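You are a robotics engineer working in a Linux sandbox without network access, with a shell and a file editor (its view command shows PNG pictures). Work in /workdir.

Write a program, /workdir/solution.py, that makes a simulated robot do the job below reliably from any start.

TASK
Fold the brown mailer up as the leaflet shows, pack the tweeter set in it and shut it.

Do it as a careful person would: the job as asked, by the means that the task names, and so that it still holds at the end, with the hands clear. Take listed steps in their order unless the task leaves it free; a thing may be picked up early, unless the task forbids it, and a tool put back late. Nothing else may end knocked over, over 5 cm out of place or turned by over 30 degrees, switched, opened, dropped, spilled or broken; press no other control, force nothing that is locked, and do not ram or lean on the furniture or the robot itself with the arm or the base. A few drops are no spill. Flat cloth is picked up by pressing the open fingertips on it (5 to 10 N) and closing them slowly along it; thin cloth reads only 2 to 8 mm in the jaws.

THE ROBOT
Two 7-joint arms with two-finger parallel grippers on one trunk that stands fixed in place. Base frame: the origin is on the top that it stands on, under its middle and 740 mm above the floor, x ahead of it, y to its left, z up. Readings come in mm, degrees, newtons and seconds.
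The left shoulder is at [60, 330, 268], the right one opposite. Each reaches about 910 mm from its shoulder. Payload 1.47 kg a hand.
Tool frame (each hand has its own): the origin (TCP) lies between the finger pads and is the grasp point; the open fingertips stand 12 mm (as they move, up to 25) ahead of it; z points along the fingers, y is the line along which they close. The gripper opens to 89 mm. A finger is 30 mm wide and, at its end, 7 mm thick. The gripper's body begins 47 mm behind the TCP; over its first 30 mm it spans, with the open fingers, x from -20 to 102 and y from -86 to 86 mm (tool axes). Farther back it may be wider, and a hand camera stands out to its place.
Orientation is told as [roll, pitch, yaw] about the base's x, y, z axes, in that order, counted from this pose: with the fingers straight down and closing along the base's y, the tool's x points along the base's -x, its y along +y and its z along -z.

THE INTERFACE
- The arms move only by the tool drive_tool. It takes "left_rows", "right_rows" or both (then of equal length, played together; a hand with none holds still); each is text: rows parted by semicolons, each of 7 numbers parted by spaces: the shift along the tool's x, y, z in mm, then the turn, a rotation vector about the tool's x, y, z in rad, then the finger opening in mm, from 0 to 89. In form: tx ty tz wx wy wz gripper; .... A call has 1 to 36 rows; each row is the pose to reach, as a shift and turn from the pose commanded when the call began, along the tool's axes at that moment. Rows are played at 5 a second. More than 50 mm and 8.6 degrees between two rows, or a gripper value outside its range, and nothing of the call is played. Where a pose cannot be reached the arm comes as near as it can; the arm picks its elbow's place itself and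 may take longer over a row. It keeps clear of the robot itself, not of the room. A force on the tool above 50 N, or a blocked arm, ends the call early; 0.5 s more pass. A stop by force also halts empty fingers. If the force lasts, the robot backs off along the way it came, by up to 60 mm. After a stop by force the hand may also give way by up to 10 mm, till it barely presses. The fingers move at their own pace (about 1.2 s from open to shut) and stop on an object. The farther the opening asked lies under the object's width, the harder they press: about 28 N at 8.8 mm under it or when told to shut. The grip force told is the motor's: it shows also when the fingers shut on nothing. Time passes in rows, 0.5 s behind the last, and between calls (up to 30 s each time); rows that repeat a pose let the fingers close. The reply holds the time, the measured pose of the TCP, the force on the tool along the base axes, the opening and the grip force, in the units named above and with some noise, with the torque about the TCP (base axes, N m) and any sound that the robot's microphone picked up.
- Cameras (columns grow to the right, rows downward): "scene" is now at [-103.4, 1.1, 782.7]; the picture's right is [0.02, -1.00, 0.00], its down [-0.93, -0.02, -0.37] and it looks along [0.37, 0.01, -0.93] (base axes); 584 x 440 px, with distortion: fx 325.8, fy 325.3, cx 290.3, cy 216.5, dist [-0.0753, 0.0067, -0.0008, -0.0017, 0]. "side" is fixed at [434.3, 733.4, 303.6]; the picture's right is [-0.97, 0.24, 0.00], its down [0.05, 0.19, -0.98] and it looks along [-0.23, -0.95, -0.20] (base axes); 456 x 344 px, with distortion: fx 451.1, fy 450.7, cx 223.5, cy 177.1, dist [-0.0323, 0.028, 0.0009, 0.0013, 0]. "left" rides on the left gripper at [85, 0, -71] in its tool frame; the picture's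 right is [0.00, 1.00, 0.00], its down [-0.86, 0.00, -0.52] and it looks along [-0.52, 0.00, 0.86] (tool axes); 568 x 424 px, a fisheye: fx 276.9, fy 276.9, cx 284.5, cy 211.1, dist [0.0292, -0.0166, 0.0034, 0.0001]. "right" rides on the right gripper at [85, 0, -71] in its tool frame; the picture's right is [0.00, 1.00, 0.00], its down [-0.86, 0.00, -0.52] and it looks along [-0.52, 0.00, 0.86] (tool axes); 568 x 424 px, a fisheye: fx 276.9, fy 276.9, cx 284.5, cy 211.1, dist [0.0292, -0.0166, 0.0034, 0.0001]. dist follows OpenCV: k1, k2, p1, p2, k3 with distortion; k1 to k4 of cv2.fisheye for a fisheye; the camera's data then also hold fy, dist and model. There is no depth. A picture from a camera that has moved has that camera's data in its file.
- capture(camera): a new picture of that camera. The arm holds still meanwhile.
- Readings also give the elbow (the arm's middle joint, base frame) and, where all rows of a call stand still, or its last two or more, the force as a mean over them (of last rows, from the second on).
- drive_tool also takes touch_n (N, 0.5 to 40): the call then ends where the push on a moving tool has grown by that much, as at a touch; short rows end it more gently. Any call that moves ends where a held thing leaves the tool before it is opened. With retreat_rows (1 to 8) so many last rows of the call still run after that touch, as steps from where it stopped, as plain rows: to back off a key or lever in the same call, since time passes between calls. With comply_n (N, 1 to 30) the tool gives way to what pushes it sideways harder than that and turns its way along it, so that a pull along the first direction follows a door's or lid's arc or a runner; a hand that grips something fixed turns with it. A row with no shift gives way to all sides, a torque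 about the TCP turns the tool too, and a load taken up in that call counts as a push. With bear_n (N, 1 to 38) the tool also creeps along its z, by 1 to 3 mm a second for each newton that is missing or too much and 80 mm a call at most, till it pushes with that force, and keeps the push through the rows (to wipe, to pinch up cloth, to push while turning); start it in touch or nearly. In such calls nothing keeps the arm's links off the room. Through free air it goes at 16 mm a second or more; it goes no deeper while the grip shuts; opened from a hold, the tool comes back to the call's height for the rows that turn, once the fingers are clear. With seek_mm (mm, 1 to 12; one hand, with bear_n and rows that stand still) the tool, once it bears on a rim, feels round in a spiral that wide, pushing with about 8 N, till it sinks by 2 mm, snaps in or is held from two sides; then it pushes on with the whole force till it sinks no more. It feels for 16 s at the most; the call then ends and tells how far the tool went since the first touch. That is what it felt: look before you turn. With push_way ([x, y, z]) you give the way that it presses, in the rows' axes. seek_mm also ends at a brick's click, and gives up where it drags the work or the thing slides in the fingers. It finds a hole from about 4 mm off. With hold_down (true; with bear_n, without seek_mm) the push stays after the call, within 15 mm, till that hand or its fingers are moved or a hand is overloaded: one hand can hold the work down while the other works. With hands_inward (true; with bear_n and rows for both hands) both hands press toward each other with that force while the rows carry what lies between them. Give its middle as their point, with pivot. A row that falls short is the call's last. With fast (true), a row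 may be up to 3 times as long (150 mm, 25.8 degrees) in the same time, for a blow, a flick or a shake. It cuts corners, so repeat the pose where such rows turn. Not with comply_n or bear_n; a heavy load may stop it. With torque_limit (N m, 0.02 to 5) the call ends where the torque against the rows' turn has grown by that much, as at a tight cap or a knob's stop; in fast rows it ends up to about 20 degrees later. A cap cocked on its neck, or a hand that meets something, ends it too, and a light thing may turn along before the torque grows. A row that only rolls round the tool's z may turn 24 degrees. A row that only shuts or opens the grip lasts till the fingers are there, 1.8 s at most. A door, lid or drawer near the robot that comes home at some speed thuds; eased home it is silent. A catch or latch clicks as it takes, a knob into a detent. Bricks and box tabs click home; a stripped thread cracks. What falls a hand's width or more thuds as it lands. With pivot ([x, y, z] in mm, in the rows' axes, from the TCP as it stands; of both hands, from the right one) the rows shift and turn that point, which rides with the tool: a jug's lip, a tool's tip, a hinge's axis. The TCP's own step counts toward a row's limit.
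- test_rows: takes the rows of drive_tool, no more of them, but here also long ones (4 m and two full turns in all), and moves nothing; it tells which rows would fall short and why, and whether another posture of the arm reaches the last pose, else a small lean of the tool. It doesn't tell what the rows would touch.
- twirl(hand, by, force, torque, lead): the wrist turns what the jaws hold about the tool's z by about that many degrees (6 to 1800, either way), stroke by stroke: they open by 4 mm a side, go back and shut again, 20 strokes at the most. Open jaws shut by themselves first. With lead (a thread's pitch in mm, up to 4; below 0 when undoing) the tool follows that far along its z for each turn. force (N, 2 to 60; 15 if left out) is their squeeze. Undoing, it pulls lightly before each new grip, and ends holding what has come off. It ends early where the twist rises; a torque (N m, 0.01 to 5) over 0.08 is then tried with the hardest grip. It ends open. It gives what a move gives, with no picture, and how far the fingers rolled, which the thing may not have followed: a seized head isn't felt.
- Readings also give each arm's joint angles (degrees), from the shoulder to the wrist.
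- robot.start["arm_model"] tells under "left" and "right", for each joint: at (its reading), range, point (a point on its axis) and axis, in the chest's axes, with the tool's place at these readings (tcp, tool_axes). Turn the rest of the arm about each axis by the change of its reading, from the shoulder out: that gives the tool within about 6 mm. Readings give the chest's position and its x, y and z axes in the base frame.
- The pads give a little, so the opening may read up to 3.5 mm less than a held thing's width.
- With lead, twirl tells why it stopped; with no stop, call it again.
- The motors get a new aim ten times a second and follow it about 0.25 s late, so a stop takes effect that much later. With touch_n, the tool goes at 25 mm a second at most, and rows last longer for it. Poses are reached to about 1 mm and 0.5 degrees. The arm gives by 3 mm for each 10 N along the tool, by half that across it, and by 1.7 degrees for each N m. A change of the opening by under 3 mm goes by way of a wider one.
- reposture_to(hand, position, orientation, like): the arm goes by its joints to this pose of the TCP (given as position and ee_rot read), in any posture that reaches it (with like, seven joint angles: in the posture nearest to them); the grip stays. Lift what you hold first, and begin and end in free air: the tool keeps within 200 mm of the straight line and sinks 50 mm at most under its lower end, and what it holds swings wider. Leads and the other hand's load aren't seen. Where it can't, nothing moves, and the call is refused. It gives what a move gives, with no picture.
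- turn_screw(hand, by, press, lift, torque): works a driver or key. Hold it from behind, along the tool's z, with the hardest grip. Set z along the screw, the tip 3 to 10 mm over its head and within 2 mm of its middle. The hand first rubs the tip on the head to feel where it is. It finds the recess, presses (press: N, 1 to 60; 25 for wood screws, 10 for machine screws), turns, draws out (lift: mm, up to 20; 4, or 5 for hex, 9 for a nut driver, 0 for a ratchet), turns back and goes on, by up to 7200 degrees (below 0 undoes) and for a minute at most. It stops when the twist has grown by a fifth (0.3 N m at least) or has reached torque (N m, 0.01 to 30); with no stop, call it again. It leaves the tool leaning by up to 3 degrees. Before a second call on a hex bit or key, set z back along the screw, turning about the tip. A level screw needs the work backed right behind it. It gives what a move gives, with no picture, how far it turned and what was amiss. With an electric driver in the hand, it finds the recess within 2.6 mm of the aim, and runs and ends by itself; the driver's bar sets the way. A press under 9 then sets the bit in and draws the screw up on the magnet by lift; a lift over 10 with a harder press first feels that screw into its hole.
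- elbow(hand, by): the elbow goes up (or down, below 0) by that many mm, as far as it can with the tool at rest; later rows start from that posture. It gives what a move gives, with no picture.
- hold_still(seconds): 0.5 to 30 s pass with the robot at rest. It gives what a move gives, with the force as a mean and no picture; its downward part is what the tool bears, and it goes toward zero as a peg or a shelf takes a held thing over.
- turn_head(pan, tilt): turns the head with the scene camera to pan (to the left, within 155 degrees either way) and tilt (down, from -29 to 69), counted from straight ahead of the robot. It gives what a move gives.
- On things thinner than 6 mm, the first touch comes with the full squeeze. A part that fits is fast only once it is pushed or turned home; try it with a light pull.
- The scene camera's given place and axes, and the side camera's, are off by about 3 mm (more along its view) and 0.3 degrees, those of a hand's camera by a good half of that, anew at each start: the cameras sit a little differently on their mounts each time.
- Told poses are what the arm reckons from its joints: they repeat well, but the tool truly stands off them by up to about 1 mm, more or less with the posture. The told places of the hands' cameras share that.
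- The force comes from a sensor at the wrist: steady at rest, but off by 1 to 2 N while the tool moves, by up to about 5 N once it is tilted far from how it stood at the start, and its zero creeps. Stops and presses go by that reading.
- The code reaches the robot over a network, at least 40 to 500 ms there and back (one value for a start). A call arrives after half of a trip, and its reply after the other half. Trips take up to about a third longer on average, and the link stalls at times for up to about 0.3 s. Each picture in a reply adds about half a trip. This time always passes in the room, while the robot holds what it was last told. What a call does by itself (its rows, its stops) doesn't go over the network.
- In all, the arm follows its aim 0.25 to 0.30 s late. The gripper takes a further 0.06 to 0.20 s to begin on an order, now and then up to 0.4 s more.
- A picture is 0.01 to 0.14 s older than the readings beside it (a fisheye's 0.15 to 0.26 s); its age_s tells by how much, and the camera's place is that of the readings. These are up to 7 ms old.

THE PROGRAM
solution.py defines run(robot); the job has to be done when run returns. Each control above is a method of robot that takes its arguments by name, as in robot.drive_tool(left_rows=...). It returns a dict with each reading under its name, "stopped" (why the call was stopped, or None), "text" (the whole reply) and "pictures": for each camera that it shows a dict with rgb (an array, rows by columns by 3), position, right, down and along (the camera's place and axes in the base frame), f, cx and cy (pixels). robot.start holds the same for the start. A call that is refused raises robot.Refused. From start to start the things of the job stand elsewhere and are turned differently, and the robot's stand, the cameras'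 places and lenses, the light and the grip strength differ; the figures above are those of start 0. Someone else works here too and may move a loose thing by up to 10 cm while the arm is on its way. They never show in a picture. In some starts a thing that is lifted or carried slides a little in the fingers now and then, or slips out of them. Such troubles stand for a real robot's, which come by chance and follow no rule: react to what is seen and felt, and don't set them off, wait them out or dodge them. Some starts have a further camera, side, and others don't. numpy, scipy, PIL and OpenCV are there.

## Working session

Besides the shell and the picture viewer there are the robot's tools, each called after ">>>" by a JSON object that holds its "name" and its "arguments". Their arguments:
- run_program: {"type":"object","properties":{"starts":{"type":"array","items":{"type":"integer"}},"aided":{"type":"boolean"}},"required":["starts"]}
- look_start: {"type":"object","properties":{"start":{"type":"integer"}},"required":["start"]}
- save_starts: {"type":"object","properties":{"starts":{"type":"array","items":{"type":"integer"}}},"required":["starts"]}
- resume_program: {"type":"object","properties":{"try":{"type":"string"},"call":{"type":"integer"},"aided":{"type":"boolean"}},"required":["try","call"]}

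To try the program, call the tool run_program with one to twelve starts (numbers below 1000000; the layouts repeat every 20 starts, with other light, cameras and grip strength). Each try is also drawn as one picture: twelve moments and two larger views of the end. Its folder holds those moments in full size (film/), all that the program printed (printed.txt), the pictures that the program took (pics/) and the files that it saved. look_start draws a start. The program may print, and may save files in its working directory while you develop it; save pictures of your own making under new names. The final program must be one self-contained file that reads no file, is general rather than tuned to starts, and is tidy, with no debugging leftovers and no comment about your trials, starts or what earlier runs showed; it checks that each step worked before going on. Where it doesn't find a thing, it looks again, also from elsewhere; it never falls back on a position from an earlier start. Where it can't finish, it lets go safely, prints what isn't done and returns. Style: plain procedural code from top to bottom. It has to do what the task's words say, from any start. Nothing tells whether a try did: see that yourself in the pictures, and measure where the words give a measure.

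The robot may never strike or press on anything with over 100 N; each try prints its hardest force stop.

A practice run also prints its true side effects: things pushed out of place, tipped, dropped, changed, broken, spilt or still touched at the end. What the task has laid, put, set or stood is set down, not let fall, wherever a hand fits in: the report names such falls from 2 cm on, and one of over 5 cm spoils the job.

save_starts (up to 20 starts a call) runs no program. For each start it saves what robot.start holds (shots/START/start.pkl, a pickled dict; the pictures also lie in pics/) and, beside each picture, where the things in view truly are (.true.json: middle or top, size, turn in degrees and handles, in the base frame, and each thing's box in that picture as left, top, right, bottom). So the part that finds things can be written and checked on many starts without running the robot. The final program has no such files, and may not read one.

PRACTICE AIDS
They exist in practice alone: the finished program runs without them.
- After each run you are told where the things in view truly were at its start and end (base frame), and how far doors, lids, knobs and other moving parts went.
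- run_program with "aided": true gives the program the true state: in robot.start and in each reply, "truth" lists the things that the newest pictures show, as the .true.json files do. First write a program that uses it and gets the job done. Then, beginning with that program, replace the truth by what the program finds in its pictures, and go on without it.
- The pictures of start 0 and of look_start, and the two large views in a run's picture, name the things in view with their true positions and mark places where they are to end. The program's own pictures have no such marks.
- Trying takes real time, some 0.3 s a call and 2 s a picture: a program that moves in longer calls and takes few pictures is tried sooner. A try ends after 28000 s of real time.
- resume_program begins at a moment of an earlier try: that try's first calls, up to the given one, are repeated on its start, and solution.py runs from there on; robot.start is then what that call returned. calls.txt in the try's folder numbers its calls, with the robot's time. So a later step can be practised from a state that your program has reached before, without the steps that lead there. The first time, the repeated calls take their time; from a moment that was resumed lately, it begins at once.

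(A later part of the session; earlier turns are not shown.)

>>> {"name": "run_program", "arguments": {"starts": [16,15,19,10,0,8], "aided": true}}

```text
start 16: the program ran to its end; ended at 93 s after 68 calls; force stops 0; side effects: none; picture: runs/061_start16/film.png
truly, at the start (base frame, mm): brown mailer middle [87.0, 169.0, 2.0], turned -88.0 degrees; tweeter set middle [215.0, -81.0, 19.0], turned -6.0 degrees; brown mailer inside top [91.0, 169.0, 3.0], turned -88.0 degrees; leaflet middle [468.0, 142.0, 133.0], turned -94.0 degrees; brown mailer right lid wing middle [257.0, 69.0, 2.0], turned to 0.0 degrees (shut 90.0, open 0.0); brown mailer tuck flap middle [329.0, 178.0, 2.0], turned to -0.0 degrees (shut 90.0, open 0.0); brown mailer lid middle [251.0, 175.0, 2.0], turned to -0.0 degrees (shut 90.0, open 0.0); brown mailer left lid wing middle [248.0, 281.0, 2.0], turned to 0.0 degrees (shut 90.0, open 0.0); tape dispenser middle [440.0, 680.0, 36.0], turned -75.0 degrees; brown mailer right back ear middle [173.0, 52.0, 2.0], turned to 0.0 degrees (shut 90.0, open 0.0); brown mailer left back ear middle [164.0, 292.0, 2.0], turned to 0.0 degrees (shut 90.0, open 0.0); brown mailer back wall middle [170.0, 172.0, 2.0], turned to -0.0 degrees (shut 90.0, open 0.0); brown mailer left inner wall middle [80.0, 353.0, 2.0], turned to 0.0 degrees (shut 90.0, open 0.0); brown mailer right outer wall middle [92.0, 44.0, 2.0], turned to -0.0 degrees (shut 90.0, open 0.0); brown mailer right wall top middle [93.0, 14.0, 2.0], turned to 0.0 degrees (shut 90.0, open 0.0); brown mailer left wall top middle [81.0, 324.0, 2.0], turned to 0.0 degrees (shut 90.0, open 0.0)
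truly, at the end (base frame, mm): brown mailer middle [87.0, 169.0, 2.0], turned -88.0 degrees; tweeter set middle [240.0, -345.0, 19.0], turned 0.0 degrees; brown mailer inside top [91.0, 169.0, 3.0], turned -88.0 degrees; brown mailer left lid wing middle [248.0, 281.0, 2.0], turned to 0.0 degrees (shut 90.0, open 0.0); brown mailer lid middle [251.0, 175.0, 2.0], turned to 0.0 degrees (shut 90.0, open 0.0); brown mailer tuck flap middle [329.0, 178.0, 2.0], turned to 0.0 degrees (shut 90.0, open 0.0); brown mailer back wall middle [170.0, 172.0, 2.0], turned to -0.0 degrees (shut 90.0, open 0.0); brown mailer left back ear middle [164.0, 292.0, 2.0], turned to 0.0 degrees (shut 90.0, open 0.0); brown mailer right lid wing middle [257.0, 69.0, 2.0], turned to 0.0 degrees (shut 90.0, open 0.0); brown mailer left outer wall middle [82.0, 294.0, 2.0], turned to 0.0 degrees (shut 90.0, open 0.0); brown mailer right back ear middle [173.0, 52.0, 2.0], turned to 0.0 degrees (shut 90.0, open 0.0); brown mailer front wall middle [4.0, 166.0, 2.0], turned to -0.0 degrees (shut 90.0, open 0.0); brown mailer left wall top middle [81.0, 324.0, 2.0], turned to -0.0 degrees (shut 90.0, open 0.0); brown mailer right outer wall middle [92.0, 44.0, 2.0], turned to -0.0 degrees (shut 90.0, open 0.0); leaflet middle [468.0, 142.0, 133.0], turned -94.0 degrees; brown mailer right front ear middle [10.0, 46.0, 2.0], turned to -0.0 degrees (shut 90.0, open 0.0)
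truly, parts that move: brown mailer right lid wing turns from 90 (shut) to 0 (open) degrees: 0 at the start, 0 to 0 on the way, 0 at the end; brown mailer tuck flap turns from 90 (shut) to 0 (open) degrees: -0 at the start, -0 to -0 on the way, 0 at the end; brown mailer lid turns from 90 (shut) to 0 (open) degrees: -0 at the start, -0 to -0 on the way, 0 at the end; brown mailer left lid wing turns from 90 (shut) to 0 (open) degrees: 0 at the start, 0 to 0 on the way, 0 at the end; brown mailer right back ear turns from 90 (shut) to 0 (open) degrees: 0 at the start, 0 to 0 on the way, 0 at the end; brown mailer left back ear turns from 90 (shut) to 0 (open) degrees: 0 at the start, 0 to 0 on the way, 0 at the end; brown mailer back wall turns from 90 (shut) to 0 (open) degrees: -0 at the start, -0 to -0 on the way, -0 at the end; brown mailer left inner wall turns from 90 (shut) to 0 (open) degrees: 0 at the start, 0 to 0 on the way, -0 at the end
bringing the blank within reach: the right hand fell 151 mm short; trying again
bringing the blank within reach: the left hand fell 38 mm short; trying again
bringing the blank within reach: the left hand fell 81 mm short; trying again
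bringing the blank within reach: the left hand fell 47 mm short; trying again
bringing the blank within reach: the left hand fell 67 mm short; trying again
bringing the blank within reach: the left hand fell 113 mm short; trying again
bringing the blank within reach: the left hand fell 88 mm short; trying again
Not done: reaching the blank with both hands, and what follows it.

start 15: the program ran to its end; ended at 210 s after 119 calls; force stops 0; side effects: none; picture: runs/061_start15/film.png
truly, at the start (base frame, mm): brown mailer middle [35.0, 170.0, 2.0], turned -91.0 degrees; tweeter set middle [220.0, -44.0, 19.0], turned -104.0 degrees; brown mailer inside top [39.0, 170.0, 3.0], turned -91.0 degrees; leaflet middle [458.0, 246.0, 133.0], turned -80.0 degrees; brown mailer tuck flap middle [277.0, 166.0, 2.0], turned to -0.0 degrees (shut 90.0, open 0.0); brown mailer right lid wing middle [199.0, 61.0, 2.0], turned to 0.0 degrees (shut 90.0, open 0.0); tape dispenser middle [440.0, 680.0, 36.0], turned -75.0 degrees; brown mailer lid middle [199.0, 167.0, 2.0], turned to -0.0 degrees (shut 90.0, open 0.0); brown mailer right back ear middle [114.0, 49.0, 2.0], turned to 0.0 degrees (shut 90.0, open 0.0); duct tape middle [440.0, -270.0, 24.0], turned -90.0 degrees; brown mailer left lid wing middle [202.0, 274.0, 2.0], turned to 0.0 degrees (shut 90.0, open 0.0); brown mailer back wall middle [118.0, 169.0, 2.0], turned to -0.0 degrees (shut 90.0, open 0.0)
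truly, at the end (base frame, mm): brown mailer middle [64.0, 128.0, 2.0], turned -72.0 degrees; tweeter set middle [238.0, -345.0, 19.0], turned 180.0 degrees; brown mailer inside top [68.0, 129.0, 3.0], turned -72.0 degrees; brown mailer tuck flap middle [294.0, 202.0, 2.0], turned to 0.1 degrees (shut 90.0, open 0.0); brown mailer left lid wing middle [189.0, 280.0, 2.0], turned to 0.1 degrees (shut 90.0, open 0.0); brown mailer lid middle [220.0, 178.0, 2.0], turned to 0.0 degrees (shut 90.0, open 0.0); brown mailer back wall middle [143.0, 154.0, 2.0], turned to -0.0 degrees (shut 90.0, open 0.0); brown mailer left back ear middle [105.0, 267.0, 2.0], turned to 0.2 degrees (shut 90.0, open 0.0); brown mailer right lid wing middle [254.0, 78.0, 2.0], turned to 0.6 degrees (shut 90.0, open 0.0); leaflet middle [458.0, 246.0, 133.0], turned -80.0 degrees; brown mailer front wall middle [-15.0, 103.0, 2.0], turned to 0.0 degrees (shut 90.0, open 0.0); brown mailer left outer wall middle [25.0, 247.0, 2.0], turned to 0.0 degrees (shut 90.0, open 0.0); brown mailer right back ear middle [178.0, 39.0, 2.0], turned to 0.1 degrees (shut 90.0, open 0.0); brown mailer right outer wall middle [102.0, 9.0, 2.0], turned to 0.0 degrees (shut 90.0, open 0.0); brown mailer left wall top middle [16.0, 276.0, 2.0], turned to -0.0 degrees (shut 90.0, open 0.0); brown mailer left front ear middle [-51.0, 217.0, 2.0], turned to 0.0 degrees (shut 90.0, open 0.0)
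truly, parts that move: brown mailer tuck flap turns from 90 (shut) to 0 (open) degrees: -0 at the start, -0 to 0.1 on the way, 0.1 at the end; brown mailer right lid wing turns from 90 (shut) to 0 (open) degrees: 0 at the start, 0 to 0.6 on the way, 0.6 at the end; brown mailer lid turns from 90 (shut) to 0 (open) degrees: -0 at the start, -0 to -0 on the way, 0 at the end; brown mailer right back ear turns from 90 (shut) to 0 (open) degrees: 0 at the start, 0 to 0.1 on the way, 0.1 at the end; brown mailer left lid wing turns from 90 (shut) to 0 (open) degrees: 0 at the start, 0 to 0.1 on the way, 0.1 at the end; brown mailer back wall turns from 90 (shut) to 0 (open) degrees: -0 at the start, -0 to -0 on the way, -0 at the end; brown mailer left back ear turns from 90 (shut) to 0 (open) degrees: 0 at the start, 0 to 0.2 on the way, 0.2 at the end; brown mailer left outer wall turns from 90 (shut) to 0 (open) degrees: -0 at the start, -0 to -0 on the way, 0 at the end
moving the tweeter set aside: the fingers came down on the tweeter set; trying again
bringing the blank within reach: the right hand fell 157 mm short; trying again
bringing the blank within reach: the left hand fell 48 mm short; trying again
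bringing the blank within reach: the left hand fell 62 mm short; trying again
bringing the blank within reach: the left hand fell 96 mm short; trying again
bringing the blank within reach: the left hand fell 90 mm short; trying again
bringing the blank within reach: the left hand fell 114 mm short; trying again
bringing the blank within reach: the left hand fell 123 mm short; trying again
bringing the blank within reach: the left hand fell 143 mm short; trying again
Not done: reaching the blank with both hands, and what follows it.

start 19: the program ran to its end; ended at 714 s after 378 calls; force stops 2, the hardest at 50 N; side effects: none; picture: runs/061_start19/film.png
truly, at the start (base frame, mm): brown mailer middle [147.0, -83.0, 2.0], turned 100.0 degrees; tweeter set middle [0.0, 153.0, 19.0], turned 118.0 degrees; brown mailer inside top [143.0, -84.0, 3.0], turned 100.0 degrees; brown mailer right front ear middle [207.0, 49.0, 2.0], turned to -0.0 degrees (shut 90.0, open 0.0); brown mailer front wall middle [229.0, -69.0, 2.0], turned to 0.0 degrees (shut 90.0, open 0.0); brown mailer left front ear middle [249.0, -187.0, 2.0], turned to -0.0 degrees (shut 90.0, open 0.0); brown mailer left inner wall middle [179.0, -265.0, 2.0], turned to 0.0 degrees (shut 90.0, open 0.0); brown mailer left wall top middle [174.0, -236.0, 2.0], turned to 0.0 degrees (shut 90.0, open 0.0); brown mailer right outer wall middle [126.0, 40.0, 2.0], turned to -0.0 degrees (shut 90.0, open 0.0); brown mailer right wall top middle [120.0, 69.0, 2.0], turned to 0.0 degrees (shut 90.0, open 0.0); brown mailer left outer wall middle [169.0, -207.0, 2.0], turned to -0.0 degrees (shut 90.0, open 0.0); brown mailer right inner wall middle [115.0, 98.0, 2.0], turned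 to 0.0 degrees (shut 90.0, open 0.0)
truly, at the end (base frame, mm): brown mailer middle [191.0, -124.0, 2.0], turned 1.0 degrees; tweeter set middle [227.0, 345.0, 19.0], turned -180.0 degrees; brown mailer inside top [191.0, -120.0, 3.0], turned 1.0 degrees; brown mailer right front ear middle [312.0, -205.0, 2.0], turned to 0.1 degrees (shut 90.0, open 0.0); brown mailer front wall middle [192.0, -207.0, 2.0], turned to 0.0 degrees (shut 90.0, open 0.0); brown mailer right outer wall middle [316.0, -123.0, 1.0], turned to -0.5 degrees (shut 90.0, open 0.0); brown mailer right wall top middle [346.0, -123.0, 1.0], turned to -0.0 degrees (shut 90.0, open 0.0); brown mailer right inner wall middle [375.0, -122.0, 1.0], turned to -0.0 degrees (shut 90.0, open 0.0); brown mailer tuck flap middle [189.0, 118.0, 2.0], turned to 0.2 degrees (shut 90.0, open 0.0); brown mailer left front ear middle [72.0, -207.0, 2.0], turned to 0.4 degrees (shut 90.0, open 0.0); brown mailer right lid wing middle [296.0, 43.0, 2.0], turned to 0.2 degrees (shut 90.0, open 0.0); brown mailer right back ear middle [310.0, -41.0, 2.0], turned to 0.3 degrees (shut 90.0, open 0.0); brown mailer back wall middle [190.0, -41.0, 2.0], turned to 0.1 degrees (shut 90.0, open 0.0); brown mailer lid middle [190.0, 40.0, 2.0], turned to -0.1 degrees (shut 90.0, open 0.0); brown mailer left outer wall middle [66.0, -125.0, 2.0], turned to 0.2 degrees (shut 90.0, open 0.0); brown mailer left wall top middle [36.0, -126.0, 2.0], turned to 0.8 degrees (shut 90.0, open 0.0)
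truly, parts that move: brown mailer right front ear turns from 90 (shut) to 0 (open) degrees: -0 at the start, -0 to 0.2 on the way, 0.1 at the end; brown mailer front wall turns from 90 (shut) to 0 (open) degrees: 0 at the start, 0 to 0.2 on the way, 0 at the end; brown mailer left front ear turns from 90 (shut) to 0 (open) degrees: -0 at the start, -0 to 0.5 on the way, 0.4 at the end; brown mailer left inner wall turns from 90 (shut) to 0 (open) degrees: 0 at the start, 0 to 0 on the way, -0 at the end; brown mailer left wall top turns from 90 (shut) to 0 (open) degrees: 0 at the start, 0 to 1.3 on the way, 0.8 at the end; brown mailer right outer wall turns from 90 (shut) to 0 (open) degrees: -0 at the start, -0.5 to 0.1 on the way, -0.5 at the end; brown mailer right wall top turns from 90 (shut) to 0 (open) degrees: 0 at the start, 0 to 0 on the way, -0 at the end; brown mailer left outer wall turns from 90 (shut) to 0 (open) degrees: -0 at the start, -0 to 0.2 on the way, 0.2 at the end
folding the front wall up: the fingers found no edge to push on; trying again
folding the front wall up: the fingers found no edge to push on; trying again
folding the front wall up: the fingers found no edge to push on; trying again
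Not done: folding the front wall up, and what follows it.

start 10: the program ran to its end; ended at 575 s after 317 calls; force stops 0; side effects: none; picture: runs/061_start10/film.png
truly, at the start (base frame, mm): brown mailer middle [244.0, -150.0, 2.0], turned 95.0 degrees; tweeter set middle [102.0, 132.0, 19.0], turned 167.0 degrees; brown mailer inside top [240.0, -151.0, 3.0], turned 95.0 degrees; brown mailer left inner wall middle [261.0, -334.0, 2.0], turned to 0.0 degrees (shut 90.0, open 0.0); brown mailer left front ear middle [337.0, -262.0, 2.0], turned to -0.0 degrees (shut 90.0, open 0.0); brown mailer right front ear middle [315.0, -24.0, 2.0], turned to -0.0 degrees (shut 90.0, open 0.0); brown mailer left wall top middle [258.0, -305.0, 2.0], turned to 0.0 degrees (shut 90.0, open 0.0); brown mailer left outer wall middle [256.0, -275.0, 2.0], turned to -0.0 degrees (shut 90.0, open 0.0); brown mailer front wall middle [327.0, -143.0, 2.0], turned to -0.0 degrees (shut 90.0, open 0.0); brown mailer right outer wall middle [233.0, -26.0, 2.0], turned to -0.0 degrees (shut 90.0, open 0.0); brown mailer right wall top middle [230.0, 4.0, 2.0], turned to 0.0 degrees (shut 90.0, open 0.0); brown mailer right inner wall middle [227.0, 33.0, 2.0], turned to 0.0 degrees (shut 90.0, open 0.0); brown mailer left back ear middle [174.0, -277.0, 2.0], turned to 0.0 degrees (shut 90.0, open 0.0); brown mailer right back ear middle [152.0, -39.0, 2.0], turned to 0.0 degrees (shut 90.0, open 0.0)
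truly, at the end (base frame, mm): brown mailer middle [199.0, -129.0, 2.0], turned 0.0 degrees; tweeter set middle [239.0, 344.0, 19.0], turned 180.0 degrees; brown mailer inside top [199.0, -125.0, 3.0], turned 0.0 degrees; brown mailer right front ear middle [319.0, -210.0, 2.0], turned to 0.0 degrees (shut 90.0, open 0.0); brown mailer front wall middle [199.0, -212.0, 2.0], turned to -0.0 degrees (shut 90.0, open 0.0); brown mailer right outer wall middle [324.0, -128.0, 2.0], turned to 0.1 degrees (shut 90.0, open 0.0); brown mailer right wall top middle [353.0, -128.0, 2.0], turned to 0.4 degrees (shut 90.0, open 0.0); brown mailer right inner wall middle [383.0, -128.0, 2.0], turned to -0.0 degrees (shut 90.0, open 0.0); brown mailer tuck flap middle [197.0, 113.0, 2.0], turned to 0.3 degrees (shut 90.0, open 0.0); brown mailer left front ear middle [79.0, -212.0, 2.0], turned to 0.1 degrees (shut 90.0, open 0.0); brown mailer right back ear middle [318.0, -47.0, 2.0], turned to 0.4 degrees (shut 90.0, open 0.0); brown mailer right lid wing middle [304.0, 37.0, 2.0], turned to 0.3 degrees (shut 90.0, open 0.0); brown mailer back wall middle [198.0, -46.0, 2.0], turned to 0.0 degrees (shut 90.0, open 0.0); brown mailer lid middle [198.0, 35.0, 2.0], turned to -0.1 degrees (shut 90.0, open 0.0); brown mailer left outer wall middle [74.0, -130.0, 2.0], turned to 0.1 degrees (shut 90.0, open 0.0); brown mailer left wall top middle [44.0, -130.0, 2.0], turned to 0.3 degrees (shut 90.0, open 0.0)
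truly, parts that move: brown mailer left inner wall turns from 90 (shut) to 0 (open) degrees: 0 at the start, 0 to 0.3 on the way, 0.3 at the end; brown mailer left front ear turns from 90 (shut) to 0 (open) degrees: -0 at the start, -0 to 0.1 on the way, 0.1 at the end; brown mailer right front ear turns from 90 (shut) to 0 (open) degrees: -0 at the start, -0 to 0.1 on the way, 0 at the end; brown mailer left wall top turns from 90 (shut) to 0 (open) degrees: 0 at the start, -0.2 to 0.3 on the way, 0.3 at the end; brown mailer left outer wall turns from 90 (shut) to 0 (open) degrees: -0 at the start, -0 to 0.1 on the way, 0.1 at the end; brown mailer front wall turns from 90 (shut) to 0 (open) degrees: -0 at the start, -0 to 0.3 on the way, -0 at the end; brown mailer right outer wall turns from 90 (shut) to 0 (open) degrees: -0 at the start, -0.6 to 0.1 on the way, 0.1 at the end; brown mailer right wall top turns from 90 (shut) to 0 (open) degrees: 0 at the start, 0 to 0.9 on the way, 0.4 at the end
folding the front wall up: the fingers found no edge to push on; trying again
folding the front wall up: the fingers found no edge to push on; trying again
folding the front wall up: the fingers found no edge to push on; trying again
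Not done: folding the front wall up, and what follows it.

start 0: the program ran to its end; ended at 664 s after 332 calls; force stops 1, the hardest at 50 N; side effects: none; picture: runs/061_start0/film.png
truly, at the start (base frame, mm): brown mailer middle [227.0, -166.0, 2.0], turned 115.0 degrees; tweeter set middle [171.0, 163.0, 19.0], turned -160.0 degrees; brown mailer inside top [223.0, -167.0, 3.0], turned 115.0 degrees; brown mailer left inner wall middle [304.0, -333.0, 2.0], turned to 0.0 degrees (shut 90.0, open 0.0); brown mailer left front ear middle [351.0, -240.0, 2.0], turned to -0.0 degrees (shut 90.0, open 0.0); brown mailer left wall top middle [291.0, -306.0, 2.0], turned to 0.0 degrees (shut 90.0, open 0.0); brown mailer front wall middle [302.0, -131.0, 2.0], turned to 0.0 degrees (shut 90.0, open 0.0); brown mailer left outer wall middle [279.0, -279.0, 2.0], turned to -0.0 degrees (shut 90.0, open 0.0); brown mailer right front ear middle [251.0, -23.0, 2.0], turned to -0.0 degrees (shut 90.0, open 0.0); brown mailer left back ear middle [202.0, -309.0, 2.0], turned to 0.0 degrees (shut 90.0, open 0.0); brown mailer right outer wall middle [174.0, -52.0, 2.0], turned to -0.0 degrees (shut 90.0, open 0.0); brown mailer right wall top middle [162.0, -25.0, 2.0], turned to 0.0 degrees (shut 90.0, open 0.0); brown mailer right inner wall middle [150.0, 2.0, 2.0], turned to 0.0 degrees (shut 90.0, open 0.0)
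truly, at the end (base frame, mm): brown mailer middle [195.0, -126.0, 2.0], turned -3.0 degrees; tweeter set middle [241.0, 345.0, 19.0], turned 180.0 degrees; brown mailer inside top [195.0, -122.0, 3.0], turned -3.0 degrees; brown mailer right front ear middle [311.0, -213.0, 2.0], turned to 0.1 degrees (shut 90.0, open 0.0); brown mailer front wall middle [191.0, -208.0, 2.0], turned to -0.0 degrees (shut 90.0, open 0.0); brown mailer right outer wall middle [320.0, -132.0, 2.0], turned to 0.1 degrees (shut 90.0, open 0.0); brown mailer right wall top middle [350.0, -133.0, 2.0], turned to 0.3 degrees (shut 90.0, open 0.0); brown mailer right inner wall middle [379.0, -135.0, 2.0], turned to -0.0 degrees (shut 90.0, open 0.0); brown mailer tuck flap middle [207.0, 116.0, 2.0], turned to 0.4 degrees (shut 90.0, open 0.0); brown mailer right back ear middle [318.0, -50.0, 2.0], turned to 0.9 degrees (shut 90.0, open 0.0); brown mailer left front ear middle [72.0, -202.0, 2.0], turned to 0.4 degrees (shut 90.0, open 0.0); brown mailer right lid wing middle [309.0, 35.0, 2.0], turned to 1.0 degrees (shut 90.0, open 0.0); brown mailer back wall middle [199.0, -43.0, 2.0], turned to 0.0 degrees (shut 90.0, open 0.0); brown mailer lid middle [203.0, 38.0, 2.0], turned to -0.0 degrees (shut 90.0, open 0.0); brown mailer left outer wall middle [70.0, -120.0, 2.0], turned to 0.1 degrees (shut 90.0, open 0.0); brown mailer left wall top middle [40.0, -119.0, 2.0], turned to -0.0 degrees (shut 90.0, open 0.0)
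truly, parts that move: brown mailer left inner wall turns from 90 (shut) to 0 (open) degrees: 0 at the start, 0 to 0 on the way, 0 at the end; brown mailer left front ear turns from 90 (shut) to 0 (open) degrees: -0 at the start, -0 to 0.5 on the way, 0.4 at the end; brown mailer left wall top turns from 90 (shut) to 0 (open) degrees: 0 at the start, 0 to 0.1 on the way, -0 at the end; brown mailer front wall turns from 90 (shut) to 0 (open) degrees: 0 at the start, 0 to 0.1 on the way, -0 at the end; brown mailer left outer wall turns from 90 (shut) to 0 (open) degrees: -0 at the start, -0 to 0.1 on the way, 0.1 at the end; brown mailer right front ear turns from 90 (shut) to 0 (open) degrees: -0 at the start, -0 to 0.1 on the way, 0.1 at the end; brown mailer left back ear turns from 90 (shut) to 0 (open) degrees: 0 at the start, 0 to 0.7 on the way, 0.6 at the end; brown mailer right outer wall turns from 90 (shut) to 0 (open) degrees: -0 at the start, -0.4 to 0.2 on the way, 0.1 at the end
folding the front wall up: the fingers found no edge to push on; trying again
folding the front wall up: the fingers found no edge to push on; trying again
folding the front wall up: the fingers found no edge to push on; trying again
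Not done: folding the front wall up, and what follows it.

start 8: the program ran to its end; ended at 509 s after 291 calls; force stops 3, the hardest at 50 N; side effects: none; picture: runs/061_start8/film.png
truly, at the start (base frame, mm): brown mailer middle [182.0, -96.0, 2.0], turned 61.0 degrees; tweeter set middle [261.0, 292.0, 19.0], turned -55.0 degrees; brown mailer inside top [179.0, -94.0, 3.0], turned 61.0 degrees; brown mailer right inner wall middle [271.0, 66.0, 2.0], turned to 0.0 degrees (shut 90.0, open 0.0); brown mailer front wall middle [255.0, -135.0, 2.0], turned to 0.0 degrees (shut 90.0, open 0.0); brown mailer right wall top middle [257.0, 40.0, 2.0], turned to 0.0 degrees (shut 90.0, open 0.0); brown mailer right front ear middle [311.0, -30.0, 2.0], turned to -0.0 degrees (shut 90.0, open 0.0); brown mailer right outer wall middle [242.0, 14.0, 2.0], turned to -0.0 degrees (shut 90.0, open 0.0); brown mailer left front ear middle [197.0, -240.0, 2.0], turned to -0.0 degrees (shut 90.0, open 0.0); brown mailer right back ear middle [168.0, 48.0, 2.0], turned to 0.0 degrees (shut 90.0, open 0.0); brown mailer left outer wall middle [122.0, -205.0, 2.0], turned to -0.0 degrees (shut 90.0, open 0.0); brown mailer left wall top middle [108.0, -232.0, 2.0], turned to 0.0 degrees (shut 90.0, open 0.0); brown mailer right lid wing middle [88.0, 77.0, 2.0], turned to 0.0 degrees (shut 90.0, open 0.0); brown mailer left inner wall middle [94.0, -257.0, 2.0], turned to 0.0 degrees (shut 90.0, open 0.0); brown mailer back wall middle [109.0, -56.0, 2.0], turned to -0.0 degrees (shut 90.0, open 0.0)
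truly, at the end (base frame, mm): brown mailer middle [194.0, -131.0, 2.0], turned -1.0 degrees; tweeter set middle [238.0, 345.0, 19.0], turned 0.0 degrees; brown mailer inside top [194.0, -127.0, 3.0], turned -1.0 degrees; brown mailer right front ear middle [313.0, -214.0, 5.0], turned to 0.1 degrees (shut 90.0, open 0.0); brown mailer front wall middle [193.0, -213.0, 5.0], turned to 8.5 degrees (shut 90.0, open 0.0); brown mailer right outer wall middle [319.0, -132.0, 2.0], turned to 0.3 degrees (shut 90.0, open 0.0); brown mailer right wall top middle [349.0, -133.0, 2.0], turned to -0.0 degrees (shut 90.0, open 0.0); brown mailer right inner wall middle [378.0, -133.0, 2.0], turned to -0.1 degrees (shut 90.0, open 0.0); brown mailer tuck flap middle [197.0, 111.0, 2.0], turned to 0.5 degrees (shut 90.0, open 0.0); brown mailer left front ear middle [73.0, -211.0, 5.0], turned to 0.2 degrees (shut 90.0, open 0.0); brown mailer right back ear middle [315.0, -50.0, 2.0], turned to 1.0 degrees (shut 90.0, open 0.0); brown mailer right lid wing middle [302.0, 34.0, 2.0], turned to 0.4 degrees (shut 90.0, open 0.0); brown mailer back wall middle [195.0, -48.0, 2.0], turned to 0.0 degrees (shut 90.0, open 0.0); brown mailer lid middle [196.0, 34.0, 2.0], turned to -0.0 degrees (shut 90.0, open 0.0); brown mailer left outer wall middle [69.0, -129.0, 2.0], turned to 0.2 degrees (shut 90.0, open 0.0); brown mailer left wall top middle [39.0, -129.0, 2.0], turned to -0.1 degrees (shut 90.0, open 0.0)
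truly, parts that move: brown mailer right inner wall turns from 90 (shut) to 0 (open) degrees: 0 at the start, -0.1 to 0 on the way, -0.1 at the end; brown mailer front wall turns from 90 (shut) to 0 (open) degrees: 0 at the start, 0 to 27.2 on the way, 8.5 at the end; brown mailer right wall top turns from 90 (shut) to 0 (open) degrees: 0 at the start, 0 to 0 on the way, -0 at the end; brown mailer right front ear turns from 90 (shut) to 0 (open) degrees: -0 at the start, -0 to 0.2 on the way, 0.1 at the end; brown mailer right outer wall turns from 90 (shut) to 0 (open) degrees: -0 at the start, -0 to 0.6 on the way, 0.3 at the end; brown mailer left front ear turns from 90 (shut) to 0 (open) degrees: -0 at the start, -0 to 0.2 on the way, 0.2 at the end; brown mailer right back ear turns from 90 (shut) to 0 (open) degrees: 0 at the start, 0 to 1.3 on the way, 1 at the end; brown mailer left outer wall turns from 90 (shut) to 0 (open) degrees: -0 at the start, -0 to 0.6 on the way, 0.2 at the end
bringing the blank within reach: stopped in row 1 (right hand): the arm was blocked (arm near the robot's body); trying again
folding the front wall up: the fingers found no edge to push on; trying again
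folding the front wall up: the fingers found no edge to push on; trying again
folding the front wall up: the fingers found no edge to push on; trying again
Not done: folding the front wall up, and what follows it.
```

```bash
cd /workdir; n=$(grep "STEP 3" runs/061_start10/log.txt | cut -d' ' -f1 | tr -d '#'); dev/tr 061_start10 $n $((n+42)) 170; echo; n=$(grep "STEP 3" runs/060_start7/log.txt | cut -d' ' -f1 | tr -d '#'); dev/tr 060_start7 $n $((n+24)) 170
```

```text
#200 372.2 fly<travel R[91.6 -152.7 268.1] F[0.2 0.1 0.5] g89 |
#200 == STEP 3 folding the front wall up
#201 377.1 reposture<travel L[95.8 428.5 267.6] F[0.3 0.1 -0.3] g88 q[-7 -49 11 147 9 82 -119] |
#202 379.0 fly<travel L[74.1 273.2 252.8] F[-0.3 0.4 0.4] g0 |
#203 382.1 fly<travel L[42.8 40.1 58.4] F[-1.3 0.9 1.7] g0 |
#204 384.6 come_in<hold_down L[41.9 40.6 13.4] F[-1.4 0.8 2. ] g0 q[22 20 37 137 47 21 -146] |
#205 386.2 hold_down<fold_front L[42.3 40.4 10.3] F[-1.7 0.8 2.9] g0 TOUCH | M=207,-140,0
#206 387.9 bear<hold_down L[42.5 40.2 9.6] F[-3.2 3.1 10.2] g0 |
#207 389.6 bear<hold_down L[42.9 39.7 9.2] F[-4. 4.3 20.5] g0 |
#208 391.3 bear<hold_down L[42.9 39.7 9.1] F[-5.2 5.4 29.3] g0 |
#209 393.0 bear<hold_down L[42.8 39.6 9. ] F[-3.1 0.1 30.4] g0 |
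#210 394.7 bear<hold_down L[42.7 39.5 9. ] F[-1.6 0.9 30.3] g0 |
#211 capture<look |
#212 397.8 fly<travel R[41.6 -132.6 26.5] F[0.1 0.2 0.3] g0 |
#213 398.9 lift_elbow<fly R[41.5 -132.9 26.7] F[0.1 -0.1 0.3] g0 |
#214 400.4 come_in<touch_table R[42.7 -132.4 7.2] F[0.4 -0.1 -0.1] g0 q[-21 -25 44 172 32 41 82] |
#215 402.9 touch_table<fold_edge R[43. -132.6 1.1] F[0.7 -0.4 1.9] g0 TOUCH |
#216 403.8 touch_table<fold_edge R[42. -132.5 1. ] F[0.4 0.1 0.6] g0 |
#217 406.8 press_edge<fold_edge R[42. -124.3 1.3] F[0.4 -0.7 0.6] g0 TOUCH |
#218 408.0 press_edge<fold_edge R[42.2 -124.3 1.2] F[0.7 -0.7 0.5] g0 TOUCH |
#219 409.2 press_edge<fold_edge R[42.1 -124.3 1.3] F[0.6 -0.5 0.6] g0 TOUCH |
#220 410.6 press_edge<fold_edge R[42.2 -124.3 1.3] F[0.7 -0.3 0.4] g0 TOUCH |
#221 411.8 press_edge<fold_edge R[42.2 -124.3 1.4] F[0.6 -0.6 0.5] g0 TOUCH |
#222 413.0 press_edge<fold_edge R[42.3 -124.3 1.5] F[0.5 -0.2 0.4] g0 TOUCH |
#223 414.2 press_edge<fold_edge R[42.3 -124.3 1.5] F[0.7 -0.6 0.2] g0 TOUCH |
#224 415.4 press_edge<fold_edge R[42.3 -124.3 1.6] F[0.3 -0.8 0.4] g0 TOUCH |
#225 416.6 press_edge<fold_edge R[42.4 -124.2 1.7] F[0.2 -0.3 0.4] g0 TOUCH |
#226 417.8 press_edge<fold_edge R[42.5 -124.3 1.3] F[0.2 -0.3 0.3] g0 TOUCH |
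#227 419.0 press_edge<fold_edge R[42.4 -124.2 1.3] F[0.3 -0.4 0.1] g0 TOUCH |
#228 420.2 press_edge<fold_edge R[42.5 -124.2 1.4] F[0.4 -0.7 0.1] g0 TOUCH |
#229 421.5 release<withdraw R[46.9 -124. 26.4] F[0.2 0.1 0.3] g0 |
#230 423.6 release<withdraw R[45.9 -124.2 247.4] F[0.5 0.1 0.2] g0 |
#231 425.4 fly<travel R[94.3 -150. 264.6] F[-0.1 0. 0.4] g78 |
#232 426.6 release<withdraw L[37.9 45.6 10.3] F[-0.6 -0.5 4.4] g0 | M=204,-137,0
#233 427.9 release<withdraw L[43.3 56.8 30.1] F[-1.3 0.9 1.8] g0 | M=204,-137,1
#234 430.1 release<withdraw L[42.9 57.1 245.6] F[-1.2 0.7 1.9] g0 |
#235 432.0 fly<travel L[63.8 206.1 252.3] F[-0.9 0.3 1. ] g0 |
#236 434.3 fly<travel L[95.3 429.4 255.5] F[0.1 -0. -0.1] g0 |
#237 439.0 reposture<travel L[94.6 429.7 255.6] F[0.2 -0.3 -0.3] g0 q[-28 -55 25 146 20 86 76] |
#238 440.5 fly<travel L[94.9 430.6 259.5] F[0.1 -0.1 -0.3] g62 |
#239 capture<look |
#240 capture<look |
#241 446.3 reposture<travel L[100.1 425.3 267.2] F[0.1 0.1 -0.4] g88 q[-7 -49 12 147 9 82 -119] |
#242 448.2 fly<travel L[77. 270.9 253.2] F[-0.6 0.3 0.7] g0 |

#118 269.0 fly<travel R[82.3 -149.2 267.4] F[0.1 -0.1 -0.7] g89 |
#118 == STEP 3 folding the front wall up
#119 274.1 fly<travel L[41.2 40.4 57.4] F[-0.5 0. -0.6] g0 |
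#120 276.5 come_in<hold_down L[43. 40.5 13.8] F[-0.3 0.4 -0.2] g0 q[19 20 44 148 15 -4 44] |
#121 278.7 hold_down<fold_front L[42.5 41. 3.6] F[-0.2 0.4 0.7] g0 TOUCH |
#122 280.3 bear<hold_down L[43.2 39.8 2.5] F[-0.7 3.1 9.5] g0 | M=216,-143,1
#123 281.9 bear<hold_down L[43.3 39.8 2.1] F[-2.8 5.3 20.2] g0 |
#124 283.5 bear<hold_down L[43. 39.7 2.1] F[-3.3 4.3 29.8] g0 |
#125 285.1 bear<hold_down L[43.1 39.7 2.1] F[-2.1 1.6 29.6] g0 |
#126 286.7 bear<hold_down L[43. 39.6 2.1] F[-0.4 1.3 28.8] g0 |
#127 capture<look |
#128 289.5 fly<travel R[41.6 -132.4 27.1] F[0.2 -0.4 -0.4] g0 |
#129 291.1 come_in<touch_table R[42.2 -132.8 7.3] F[0.5 -0.4 -0.5] g0 q[-29 -25 52 171 36 42 77] |
#130 293.4 touch_table<fold_edge R[42.6 -133. 0.9] F[0.1 -0.2 -0.5] g0 TOUCH |
#131 294.2 touch_table<fold_edge R[42.6 -133. 0.9] F[0.1 -0.3 -0.4] g0 |
#132 296.9 press_edge<fold_edge R[42.3 -124.1 1.2] F[0.2 -1. -0.5] g0 TOUCH |
#133 298.0 press_edge<fold_edge R[42.1 -123.6 1.5] F[1.4 -14.4 1.2] g0 |
#134 299.0 press_edge<fold_edge R[41.8 -122.6 1.5] F[2.6 -15.7 0.3] g0 | M=216,-142,1
#135 300.4 fold_edge<fold_front R[41.2 -115. 28.1] F[0.7 -14.5 2. ] g0 | M=216,-141,1 FW=30
#136 301.4 fold_edge<fold_front R[42. -132.3 1.8] F[-0. -0.3 -0.6] g0 | FW=9
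#137 302.6 press_edge<fold_edge R[42.2 -131.8 1. ] F[0.2 -0.3 -0.6] g0 TOUCH |
#138 303.6 press_edge<fold_edge R[42.2 -129. 1. ] F[0.3 -0.3 -0.5] g0 |
#139 304.6 press_edge<fold_edge R[42.3 -125.6 1.2] F[0.1 -0.3 -0.6] g0 |
#140 305.6 press_edge<fold_edge R[41.9 -122.2 1.3] F[0.2 -0.3 -0.5] g0 |
#141 306.6 press_edge<fold_edge R[42.1 -121.8 1.4] F[1.4 -7.7 0. ] g0 |
#142 307.6 press_edge<fold_edge R[42. -121.7 1.6] F[1.7 -9.2 0. ] g0 |
```

```bash
cd /workdir; cut -c1-200 runs/061_start16/log.txt | head -20; dev/tr 061_start16 24 45 260; grep -h "STOP" runs/061_start{19,0,8}/trace.txt | cut -c1-260
```

```text
#9 16 tweeter [0.8, 0.84] 1.1s [218.4 -77.3  -6. ] err [3.4 3.7 0. ]
#9 16 blank q [0.78] 0.2s model [ 87.5 170.2 -87.8] err [0.5 1.2 0.2]
#9 16 == STEP 1 moving the tweeter set aside
#9 16 grasp [ 0.   0.  12.1] [-0.2 -0.  -1. ] cam [ 1.   0.  -0.2] [array([ 240., -345.,    0.])]
#15 26 tweeter [0.73, 0.81] 0.1s [214.8 -80.7  -6. ] err [-0.2  0.3  0. ]
#23 41 tweeter [0.81, 0.82] 0.1s [ 240. -346.    0.] err [-0. -1.  0.]
#29 49 blank q [0.78] 0.2s model [ 87.  171.1 -88. ] err [-0.   2.1  0. ]
#29 49 == STEP 2 bringing the blank within reach
#29 49 drag [240.+240.j 163.+129.j] [ 80.+140.j 235. -48.j] to [119.6  31.4 -44. ] 0.2s
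#38 65 PRINT bringing the blank within reach: the right hand fell 151 mm short; trying again
#43 70 drag [280.+240.j 115.+144.j] [140.+140.j 190. -14.j] to [ 83.3  26.3 -44. ] 0.2s
#44 71 PRINT bringing the blank within reach: the left hand fell 38 mm short; trying again
#47 74 drag [320.+200.j 222.+219.j] [140.+100.j 204. +13.j] to [ 83.3  76.3 -57.2] 0.3s
#48 75 PRINT bringing the blank within reach: the left hand fell 81 mm short; trying again
#51 77 drag [220.+240.j 132.+158.j] [140.+100.j 204. +13.j] to [ 83.3  76.3 -57.2] 0.3s
#52 78 PRINT bringing the blank within reach: the left hand fell 47 mm short; trying again
#55 81 drag [260.+180.j 195.+236.j] [100.+80.j 188.+45.j] to [ 87.  121.1 -57.2] 0.3s
#56 82 PRINT bringing the blank within reach: the left hand fell 67 mm short; trying again
#59 84 drag [300.+140.j 285.+258.j] [120.+40.j 185.+77.j] to [ 87.  171.1 -70.4] 0.5s
#60 86 PRINT bringing the blank within reach: the left hand fell 113 mm short; trying again
#24 42.8 release<withdraw R[521. 139.6 119.1] F[-0.3 -0.5 -0.6] g84 |
#25 44.4 release<withdraw R[520.4 139. 258.3] F[0.2 0.1 -0.4] g84 |
#26 46.7 fly<travel R[494.7 167.6 264.1] F[-0. -0.2 -0.2] g88 |
#27 48.9 fly<travel R[468.3 194.5 268. ] F[-0. -0.3 -0.2] g88 |
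#28 capture<check_blank |
#29 capture<check_blank |
#29 == STEP 2 bringing the blank within reach
#30 52.8 fly<travel L[-54. 142.2 18.8] F[0.3 0.4 0.1] g0 |
#31 53.8 lift_elbow<fly L[-54. 142.4 18.8] F[-0.3 0.3 0.2] g0 |
#32 54.8 lift_elbow<fly L[-54.1 142.9 19. ] F[-0.3 0.5 0.3] g0 |
#33 55.8 lift_elbow<fly L[-54. 142.7 19. ] F[0. 0.7 0.4] g0 |
#34 56.8 lift_elbow<fly L[-54.1 142.8 19. ] F[-0.5 0.2 0.5] g0 |
#35 59.1 slide_blank<set_out L[-53.5 142.9 7. ] F[-0.1 0.4 1.4] g0 TOUCH |
#36 61.4 fly<travel R[276.2 103. 217.2] F[-0.3 -0.4 0.1] g0 |
#37 62.5 lift_elbow<fly R[276.4 103.4 217.4] F[-0.1 0.2 0.2] g0 |
#38 64.9 fly<travel R[29.3 -15.7 169.1] F[0.2 0.2 -0.4] g0 !right hand out of reach, approached as far as the arm can: row 8 (row 8: the arm would meet the robot's body; short by 10.0 mm and 1.0 degrees) |
#39 66.2 release<withdraw L[-53.4 151.8 29.8] F[-0.1 0. 0.3] g0 |
#40 67.0 release<withdraw L[-53.4 152.1 31.7] F[-0.5 0. 0.3] g0 !left hand out of reach, approached as far as the arm can: row 1 (row 1: the arm would meet the other arm; short by 35.0 mm and 0.0 degrees) |
#41 68.2 release<withdraw L[-53.3 159.6 49.4] F[0. 0.2 0.4] g0 !left hand out of reach, approached as far as the arm can: row 3 (row 3: the arm would meet the other arm; short by 6.0 mm and 0.0 degrees) |
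#42 69.1 release<withdraw L[-53.3 159.3 49.3] F[0.1 0.1 0.1] g0 !left hand out of reach, approached as far as the arm can: row 1 (row 1: the arm would meet the other arm; short by 33.0 mm and 0.0 degrees) |
#43 69.9 release<withdraw L[-53.3 159.3 49.3] F[0.1 0.2 0.2] g0 !left hand out of reach, approached as far as the arm can: row 1 (row 1: the arm would meet the other arm; short by 8.0 mm and 0.0 degrees) |
#44 71.0 fly<travel L[-53.3 159.3 49.3] F[-0.1 0.2 0.1] g0 !left hand out of reach, approached as far as the arm can: row 1 (row 1: the arm would meet the other arm; short by 39.0 mm and 0.0 degrees) |
#45 71.8 release<withdraw L[-53.3 159.3 49.3] F[-0.1 -0.1 0.3] g0 !left hand out of reach, approached as far as the arm can: row 1 (row 1: the arm would meet the other arm; short by 8.0 mm and 0.0 degrees) |
#42 82.3 slide_blank<set_out L[43.6 26.2 7.1] F[0.2 0.5 2.7] g0 q[-58 -19 130 138 51 50 93] R[-83.3 -62.7 7.3] F[0. -0.3 1. ] g0 q[-39 -15 78 158 36 51 69] STOP stopped in row 11 (right hand): the force on the tool passed its limit at 50 N ( | M=151,-83,97
#71 136.9 slide_blank<set_out L[35.7 -13.7 6.5] F[-0.5 1.1 2.9] g0 q[30 18 35 136 16 40 113] R[-113.2 0.7 6.2] F[0.1 0.2 3.3] g0 q[-10 -25 54 170 43 54 66] STOP stopped in row 25 (right hand): the force on the tool passed its limit at 50 N ( | M=208,-74,68
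#41 84.7 slide_blank<set_out L[86.9 -84.7 6.5] F[1. -0.4 3.6] g0 q[-88 -31 138 119 43 61 84] R[43.8 46. 14.9] F[-0.5 0.2 0. ] g0 q[-12 -32 62 169 60 58 63] STOP stopped in row 34 (right hand): the arm was blocked; the commanded pose is now t | M=308,-153,87
#87 181.8 slide_blank<set_out L[73.3 257. 6.6] F[1. 0.2 3.6] g0 q[20 16 32 137 12 43 104] R[-45.3 181.8 6.5] F[-0.9 -0.5 2.7] g0 q[1 -2 39 157 21 44 84] STOP stopped in row 22 (left hand): the force on the tool passed its limit at 50 N (t | M=325,-156,41
#38 70.2 slide_blank<set_out L[58.3 -8.8 6.5] F[1.3 -0.2 5.4] g0 q[29 22 29 129 11 45 111] R[-74.5 -55.4 6.4] F[-0. -0.4 4.9] g0 q[-30 -23 70 164 43 55 62] STOP stopped in row 21 (right hand): the force on the tool passed its limit at 50 N ( | M=221,-136,40
#65 118.3 release<withdraw L[84.6 75.4 24.5] F[-0.3 0.5 0. ] g0 q[-73 -26 124 129 45 61 83] STOP stopped in row 1 (right hand): the arm was blocked (arm near the robot's body); |
#122 219.2 slide_blank<set_out L[-68.2 79.6 6.4] F[0.3 0.2 1.8] g0 q[-62 -21 133 135 50 51 94] R[83. -52.8 6.5] F[0.5 -0.3 2.9] g0 q[-17 2 44 152 11 46 80] STOP stopped in row 22 (right hand): the force on the tool passed its limit at 50 N ( | M=201,-143,1
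#279 488.7 release<withdraw R[45. -120.9 23.1] F[0.5 -0.1 0.2] g0 q[-11 -30 39 173 32 46 87] STOP stopped in row 3 (left hand): the force on the tool passed its limit at 50 N (th |
```

```bash
cd /workdir; sed -n 38,44p runs/061_start19/calls.txt | cut -c1-400; dev/tr 061_start19 28 42 200; grep drag runs/061_start19/log.txt | head -4; echo; dev/tr 061_start8 108 122 200;  grep drag runs/061_start8/log.txt; cat dev/kin.py
```

```text
38 74.7 s elbow
39 75.9 s elbow
40 77.0 s elbow
41 79.4 s drive_tool
42 82.3 s drive_tool
43 83.9 s drive_tool
44 85.3 s drive_tool
#28 capture<check_blank |
#28 == STEP 2 bringing the blank within reach
#29 58.8 fly<travel L[193.5 -89.8 211. ] F[0.1 0.1 -0.1] g0 |
#30 61.9 fly<travel L[44.1 34.2 19.9] F[-0.4 0.3 -0.1] g0 |
#31 63.1 lift_elbow<fly L[43.7 34.9 19.5] F[-0.4 0.2 0.2] g0 |
#32 64.3 lift_elbow<fly L[43.5 34.9 19.5] F[-0.1 0. 0.1] g0 |
#33 65.5 lift_elbow<fly L[43.5 34.7 19.3] F[-0.3 -0. -0.1] g0 |
#34 66.7 lift_elbow<fly L[43.6 34.9 19.4] F[-0.4 0.4 -0.1] g0 |
#35 69.2 slide_blank<set_out L[43.5 33.6 7.2] F[-0.3 0.2 0.2] g0 TOUCH |
#36 72.4 fly<travel R[-75.4 -66.2 19.1] F[0.3 0. 0.3] g0 |
#37 73.6 lift_elbow<fly R[-76. -66.5 18.7] F[0.1 -0. 0.2] g0 |
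#38 74.7 lift_elbow<fly R[-75.8 -66.6 18.7] F[0. 0. 0.4] g0 |
#39 75.9 lift_elbow<fly R[-75.8 -66.5 18.6] F[0.2 -0. 0.4] g0 |
#40 77.0 lift_elbow<fly R[-75.9 -66.4 18.6] F[0. 0. 0.4] g0 |
#41 79.4 slide_blank<set_out R[-76. -66.5 7.2] F[0.3 -0.1 0.1] g0 TOUCH |
#42 82.3 slide_blank<set_out L[43.6 26.2 7.1] F[0.2 0.5 2.7] g0 q[-58 -19 130 138 51 50 93] R[-83.3 -62.7 7.3] F[0. -0.3 1. ] g0 q[-39 -15 78 158 36 51 69] STOP stopped in row 11 (right hand): the for
#28 55 drag [120.-40.j 259.-53.j] [240.-160.j 135.-174.j] to [184.3 -71.7  50. ] 0.2s
#61 111 drag [ 80.-100.j 258. -27.j] [220.-200.j 160.-173.j] to [225.7 -71.6  48.7] 0.2s
#82 154 drag [120.-40.j 237.-20.j] [260.-140.j 128.-157.j] to [207.5 -95.9  17. ] 0.1s
#115 215 drag [120.+60.j 234.+45.j] [260.-100.j 164.-158.j] to [ 208. -145.    0.] 0.0s

#108 189.9 lift_elbow<fly L[125. 423.3 268.1] F[-0.1 0.3 -0.2] g89 !left hand out of reach, approached as far as the arm can: row 1 |
#109 194.3 reposture<rest L[125.2 423.6 268.3] F[-0. 0.4 -0.4] g89 q[-28 -55 25 146 20 86 76] |
#110 196.7 fly<travel R[2.4 -143.5 267.5] F[0.2 0.1 0.1] g89 |
#111 capture<check_blank |
#112 capture<check_blank |
#113 199.6 fly<travel L[21.7 253. 212. ] F[-0.1 0.3 -0.5] g0 |
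#114 202.5 fly<travel L[-80.2 88.3 18.4] F[0. 0.6 0.5] g0 |
#115 203.5 lift_elbow<fly L[-79.8 88.6 18.3] F[-0.1 0. -0.1] g0 |
#116 204.6 lift_elbow<fly L[-80. 88.5 18.5] F[-0.1 0.5 -0.2] g0 |
#117 205.7 lift_elbow<fly L[-79.9 88.6 18.4] F[0.2 0.1 -0.6] g0 |
#118 206.8 lift_elbow<fly L[-79.9 88.5 18.5] F[0.1 0.3 -0.5] g0 |
#119 209.1 slide_blank<set_out L[-81.1 88.2 6.8] F[0.6 -0. 0.8] g0 TOUCH |
#120 212.1 fly<travel R[73.2 -38.2 18.9] F[0.1 -0. 0.2] g0 |
#121 214.3 slide_blank<set_out R[73.4 -39.4 6.9] F[0.4 -0.1 1.4] g0 TOUCH |
#122 219.2 slide_blank<set_out L[-68.2 79.6 6.4] F[0.3 0.2 1.8] g0 q[-62 -21 133 135 50 51 94] R[83. -52.8 6.5] F[0.5 -0.3 2.9] g0 q[-17 2 44 152 11 46 80] STOP stopped in row 22 (right hand): the for
#26 45 drag [140.  +0.j 317.-135.j] [220.-140.j 185.-232.j] to [ 227.2 -145.6   15.3] 0.1s
#49 86 drag [120.-40.j 256.-14.j] [280.-180.j 168.-210.j] to [ 208. -145.    0.] 0.0s
#83 145 drag [220.-40.j 159.-12.j] [360.-200.j 229.-213.j] to [ 208. -145.    0.] 0.0s
#112 197 drag [120.-40.j 156.-54.j] [280.-180.j 303.-207.j] to [ 208. -145.    0.] 0.0s
import numpy as np
from scipy.spatial.transform import Rotation as Rot
LO = np.array([-175, -116, -175, -3, -175, -95, -175.0])
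HI = np.array([175, 118, 175, 181, 175, 178, 175.0])
LINKS = np.array([[0, 0, 0], [0, 0, 0], [0, 0, 293], [52.5, 0, 0], [-77.5, 0, 342.5], [0, 0, 0], [-76, 0, 97], [0, 0, 149.8]], float)
def fk(hand, q):
    s = -1.0 if hand == "left" else 1.0
    p = np.array([60.0, -330.0 * s, 268.0]); R = np.eye(3)
    pts = np.zeros((7, 3)); axs = np.zeros((7, 3)); frames=[]
    for j, a in enumerate(np.radians(q)):
        p = p + R @ LINKS[j]
        pts[j] = p
        if j % 2 == 0:
            c, n = np.cos(a * s), np.sin(a * s)
            axs[j] = R[:, 2] * s
            R = R @ np.array([[c, -n, 0], [n, c, 0], [0, 0, 1]])
        else:
            c, n = np.cos(a), np.sin(a)
            axs[j] = R[:, 1]
            R = R @ np.array([[c, 0, n], [0, 1, 0], [-n, 0, c]])
        frames.append(R)
    return p + R @ LINKS[7], R * [-1, -1, 1], pts, axs, frames
def ik(hand, p, R, q0, pull=0.3, iters=60):
    q = np.array(q0, float)
    for it in range(iters):
        p1, R1, pts, axs, _ = fk(hand, q)
        e = np.r_[(p - p1) / 300, Rot.from_matrix(R @ R1.T).as_rotvec()]
        J = np.vstack([np.cross(axs, p1 - pts).T / 300, axs.T])
        Ji = J.T @ np.linalg.inv(J @ J.T + 1e-4 * np.eye(6))
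        u = (q - (LO + HI) / 2) / ((HI - LO) / 2)
        g = -np.radians(q) * [0, 0, 1, 0, 0.3, 0, 0] - 3 * u ** 9
        dq = Ji @ e + (np.eye(7) - Ji @ J) @ g * (pull if it < iters - 8 else 0)
        dq *= min(1, 0.35 / (np.abs(dq).max() + 1e-9))
        q = np.clip(q + np.degrees(dq), LO + 1, HI - 1)
        if np.abs(dq).max() < 2e-4 and np.abs(e).max() < 1e-3: break
    return q, float(np.linalg.norm(e))
def natural(hand, p, R):
    s = -1.0 if hand == "left" else 1.0
    w = p - R[:, 2] * 247
    az = np.degrees(np.arctan2(w[1] + 330 * s, w[0] - 60)) * s
    best = None
    for q7 in (-120, 0, 120):
        q, e = ik(hand, p, R, [az, -15, 0, 125, 0, 70, q7])
        u = (q - (LO + HI) / 2) / ((HI - LO) / 2)
        c = e * 1000 + (q[2] / 90) ** 2 + 0.3 * (q[4] / 90) ** 2 + (u ** 8).sum()
        if best is None or c < best[0]: best = (c, q, e)
    return best[1], best[2]
```

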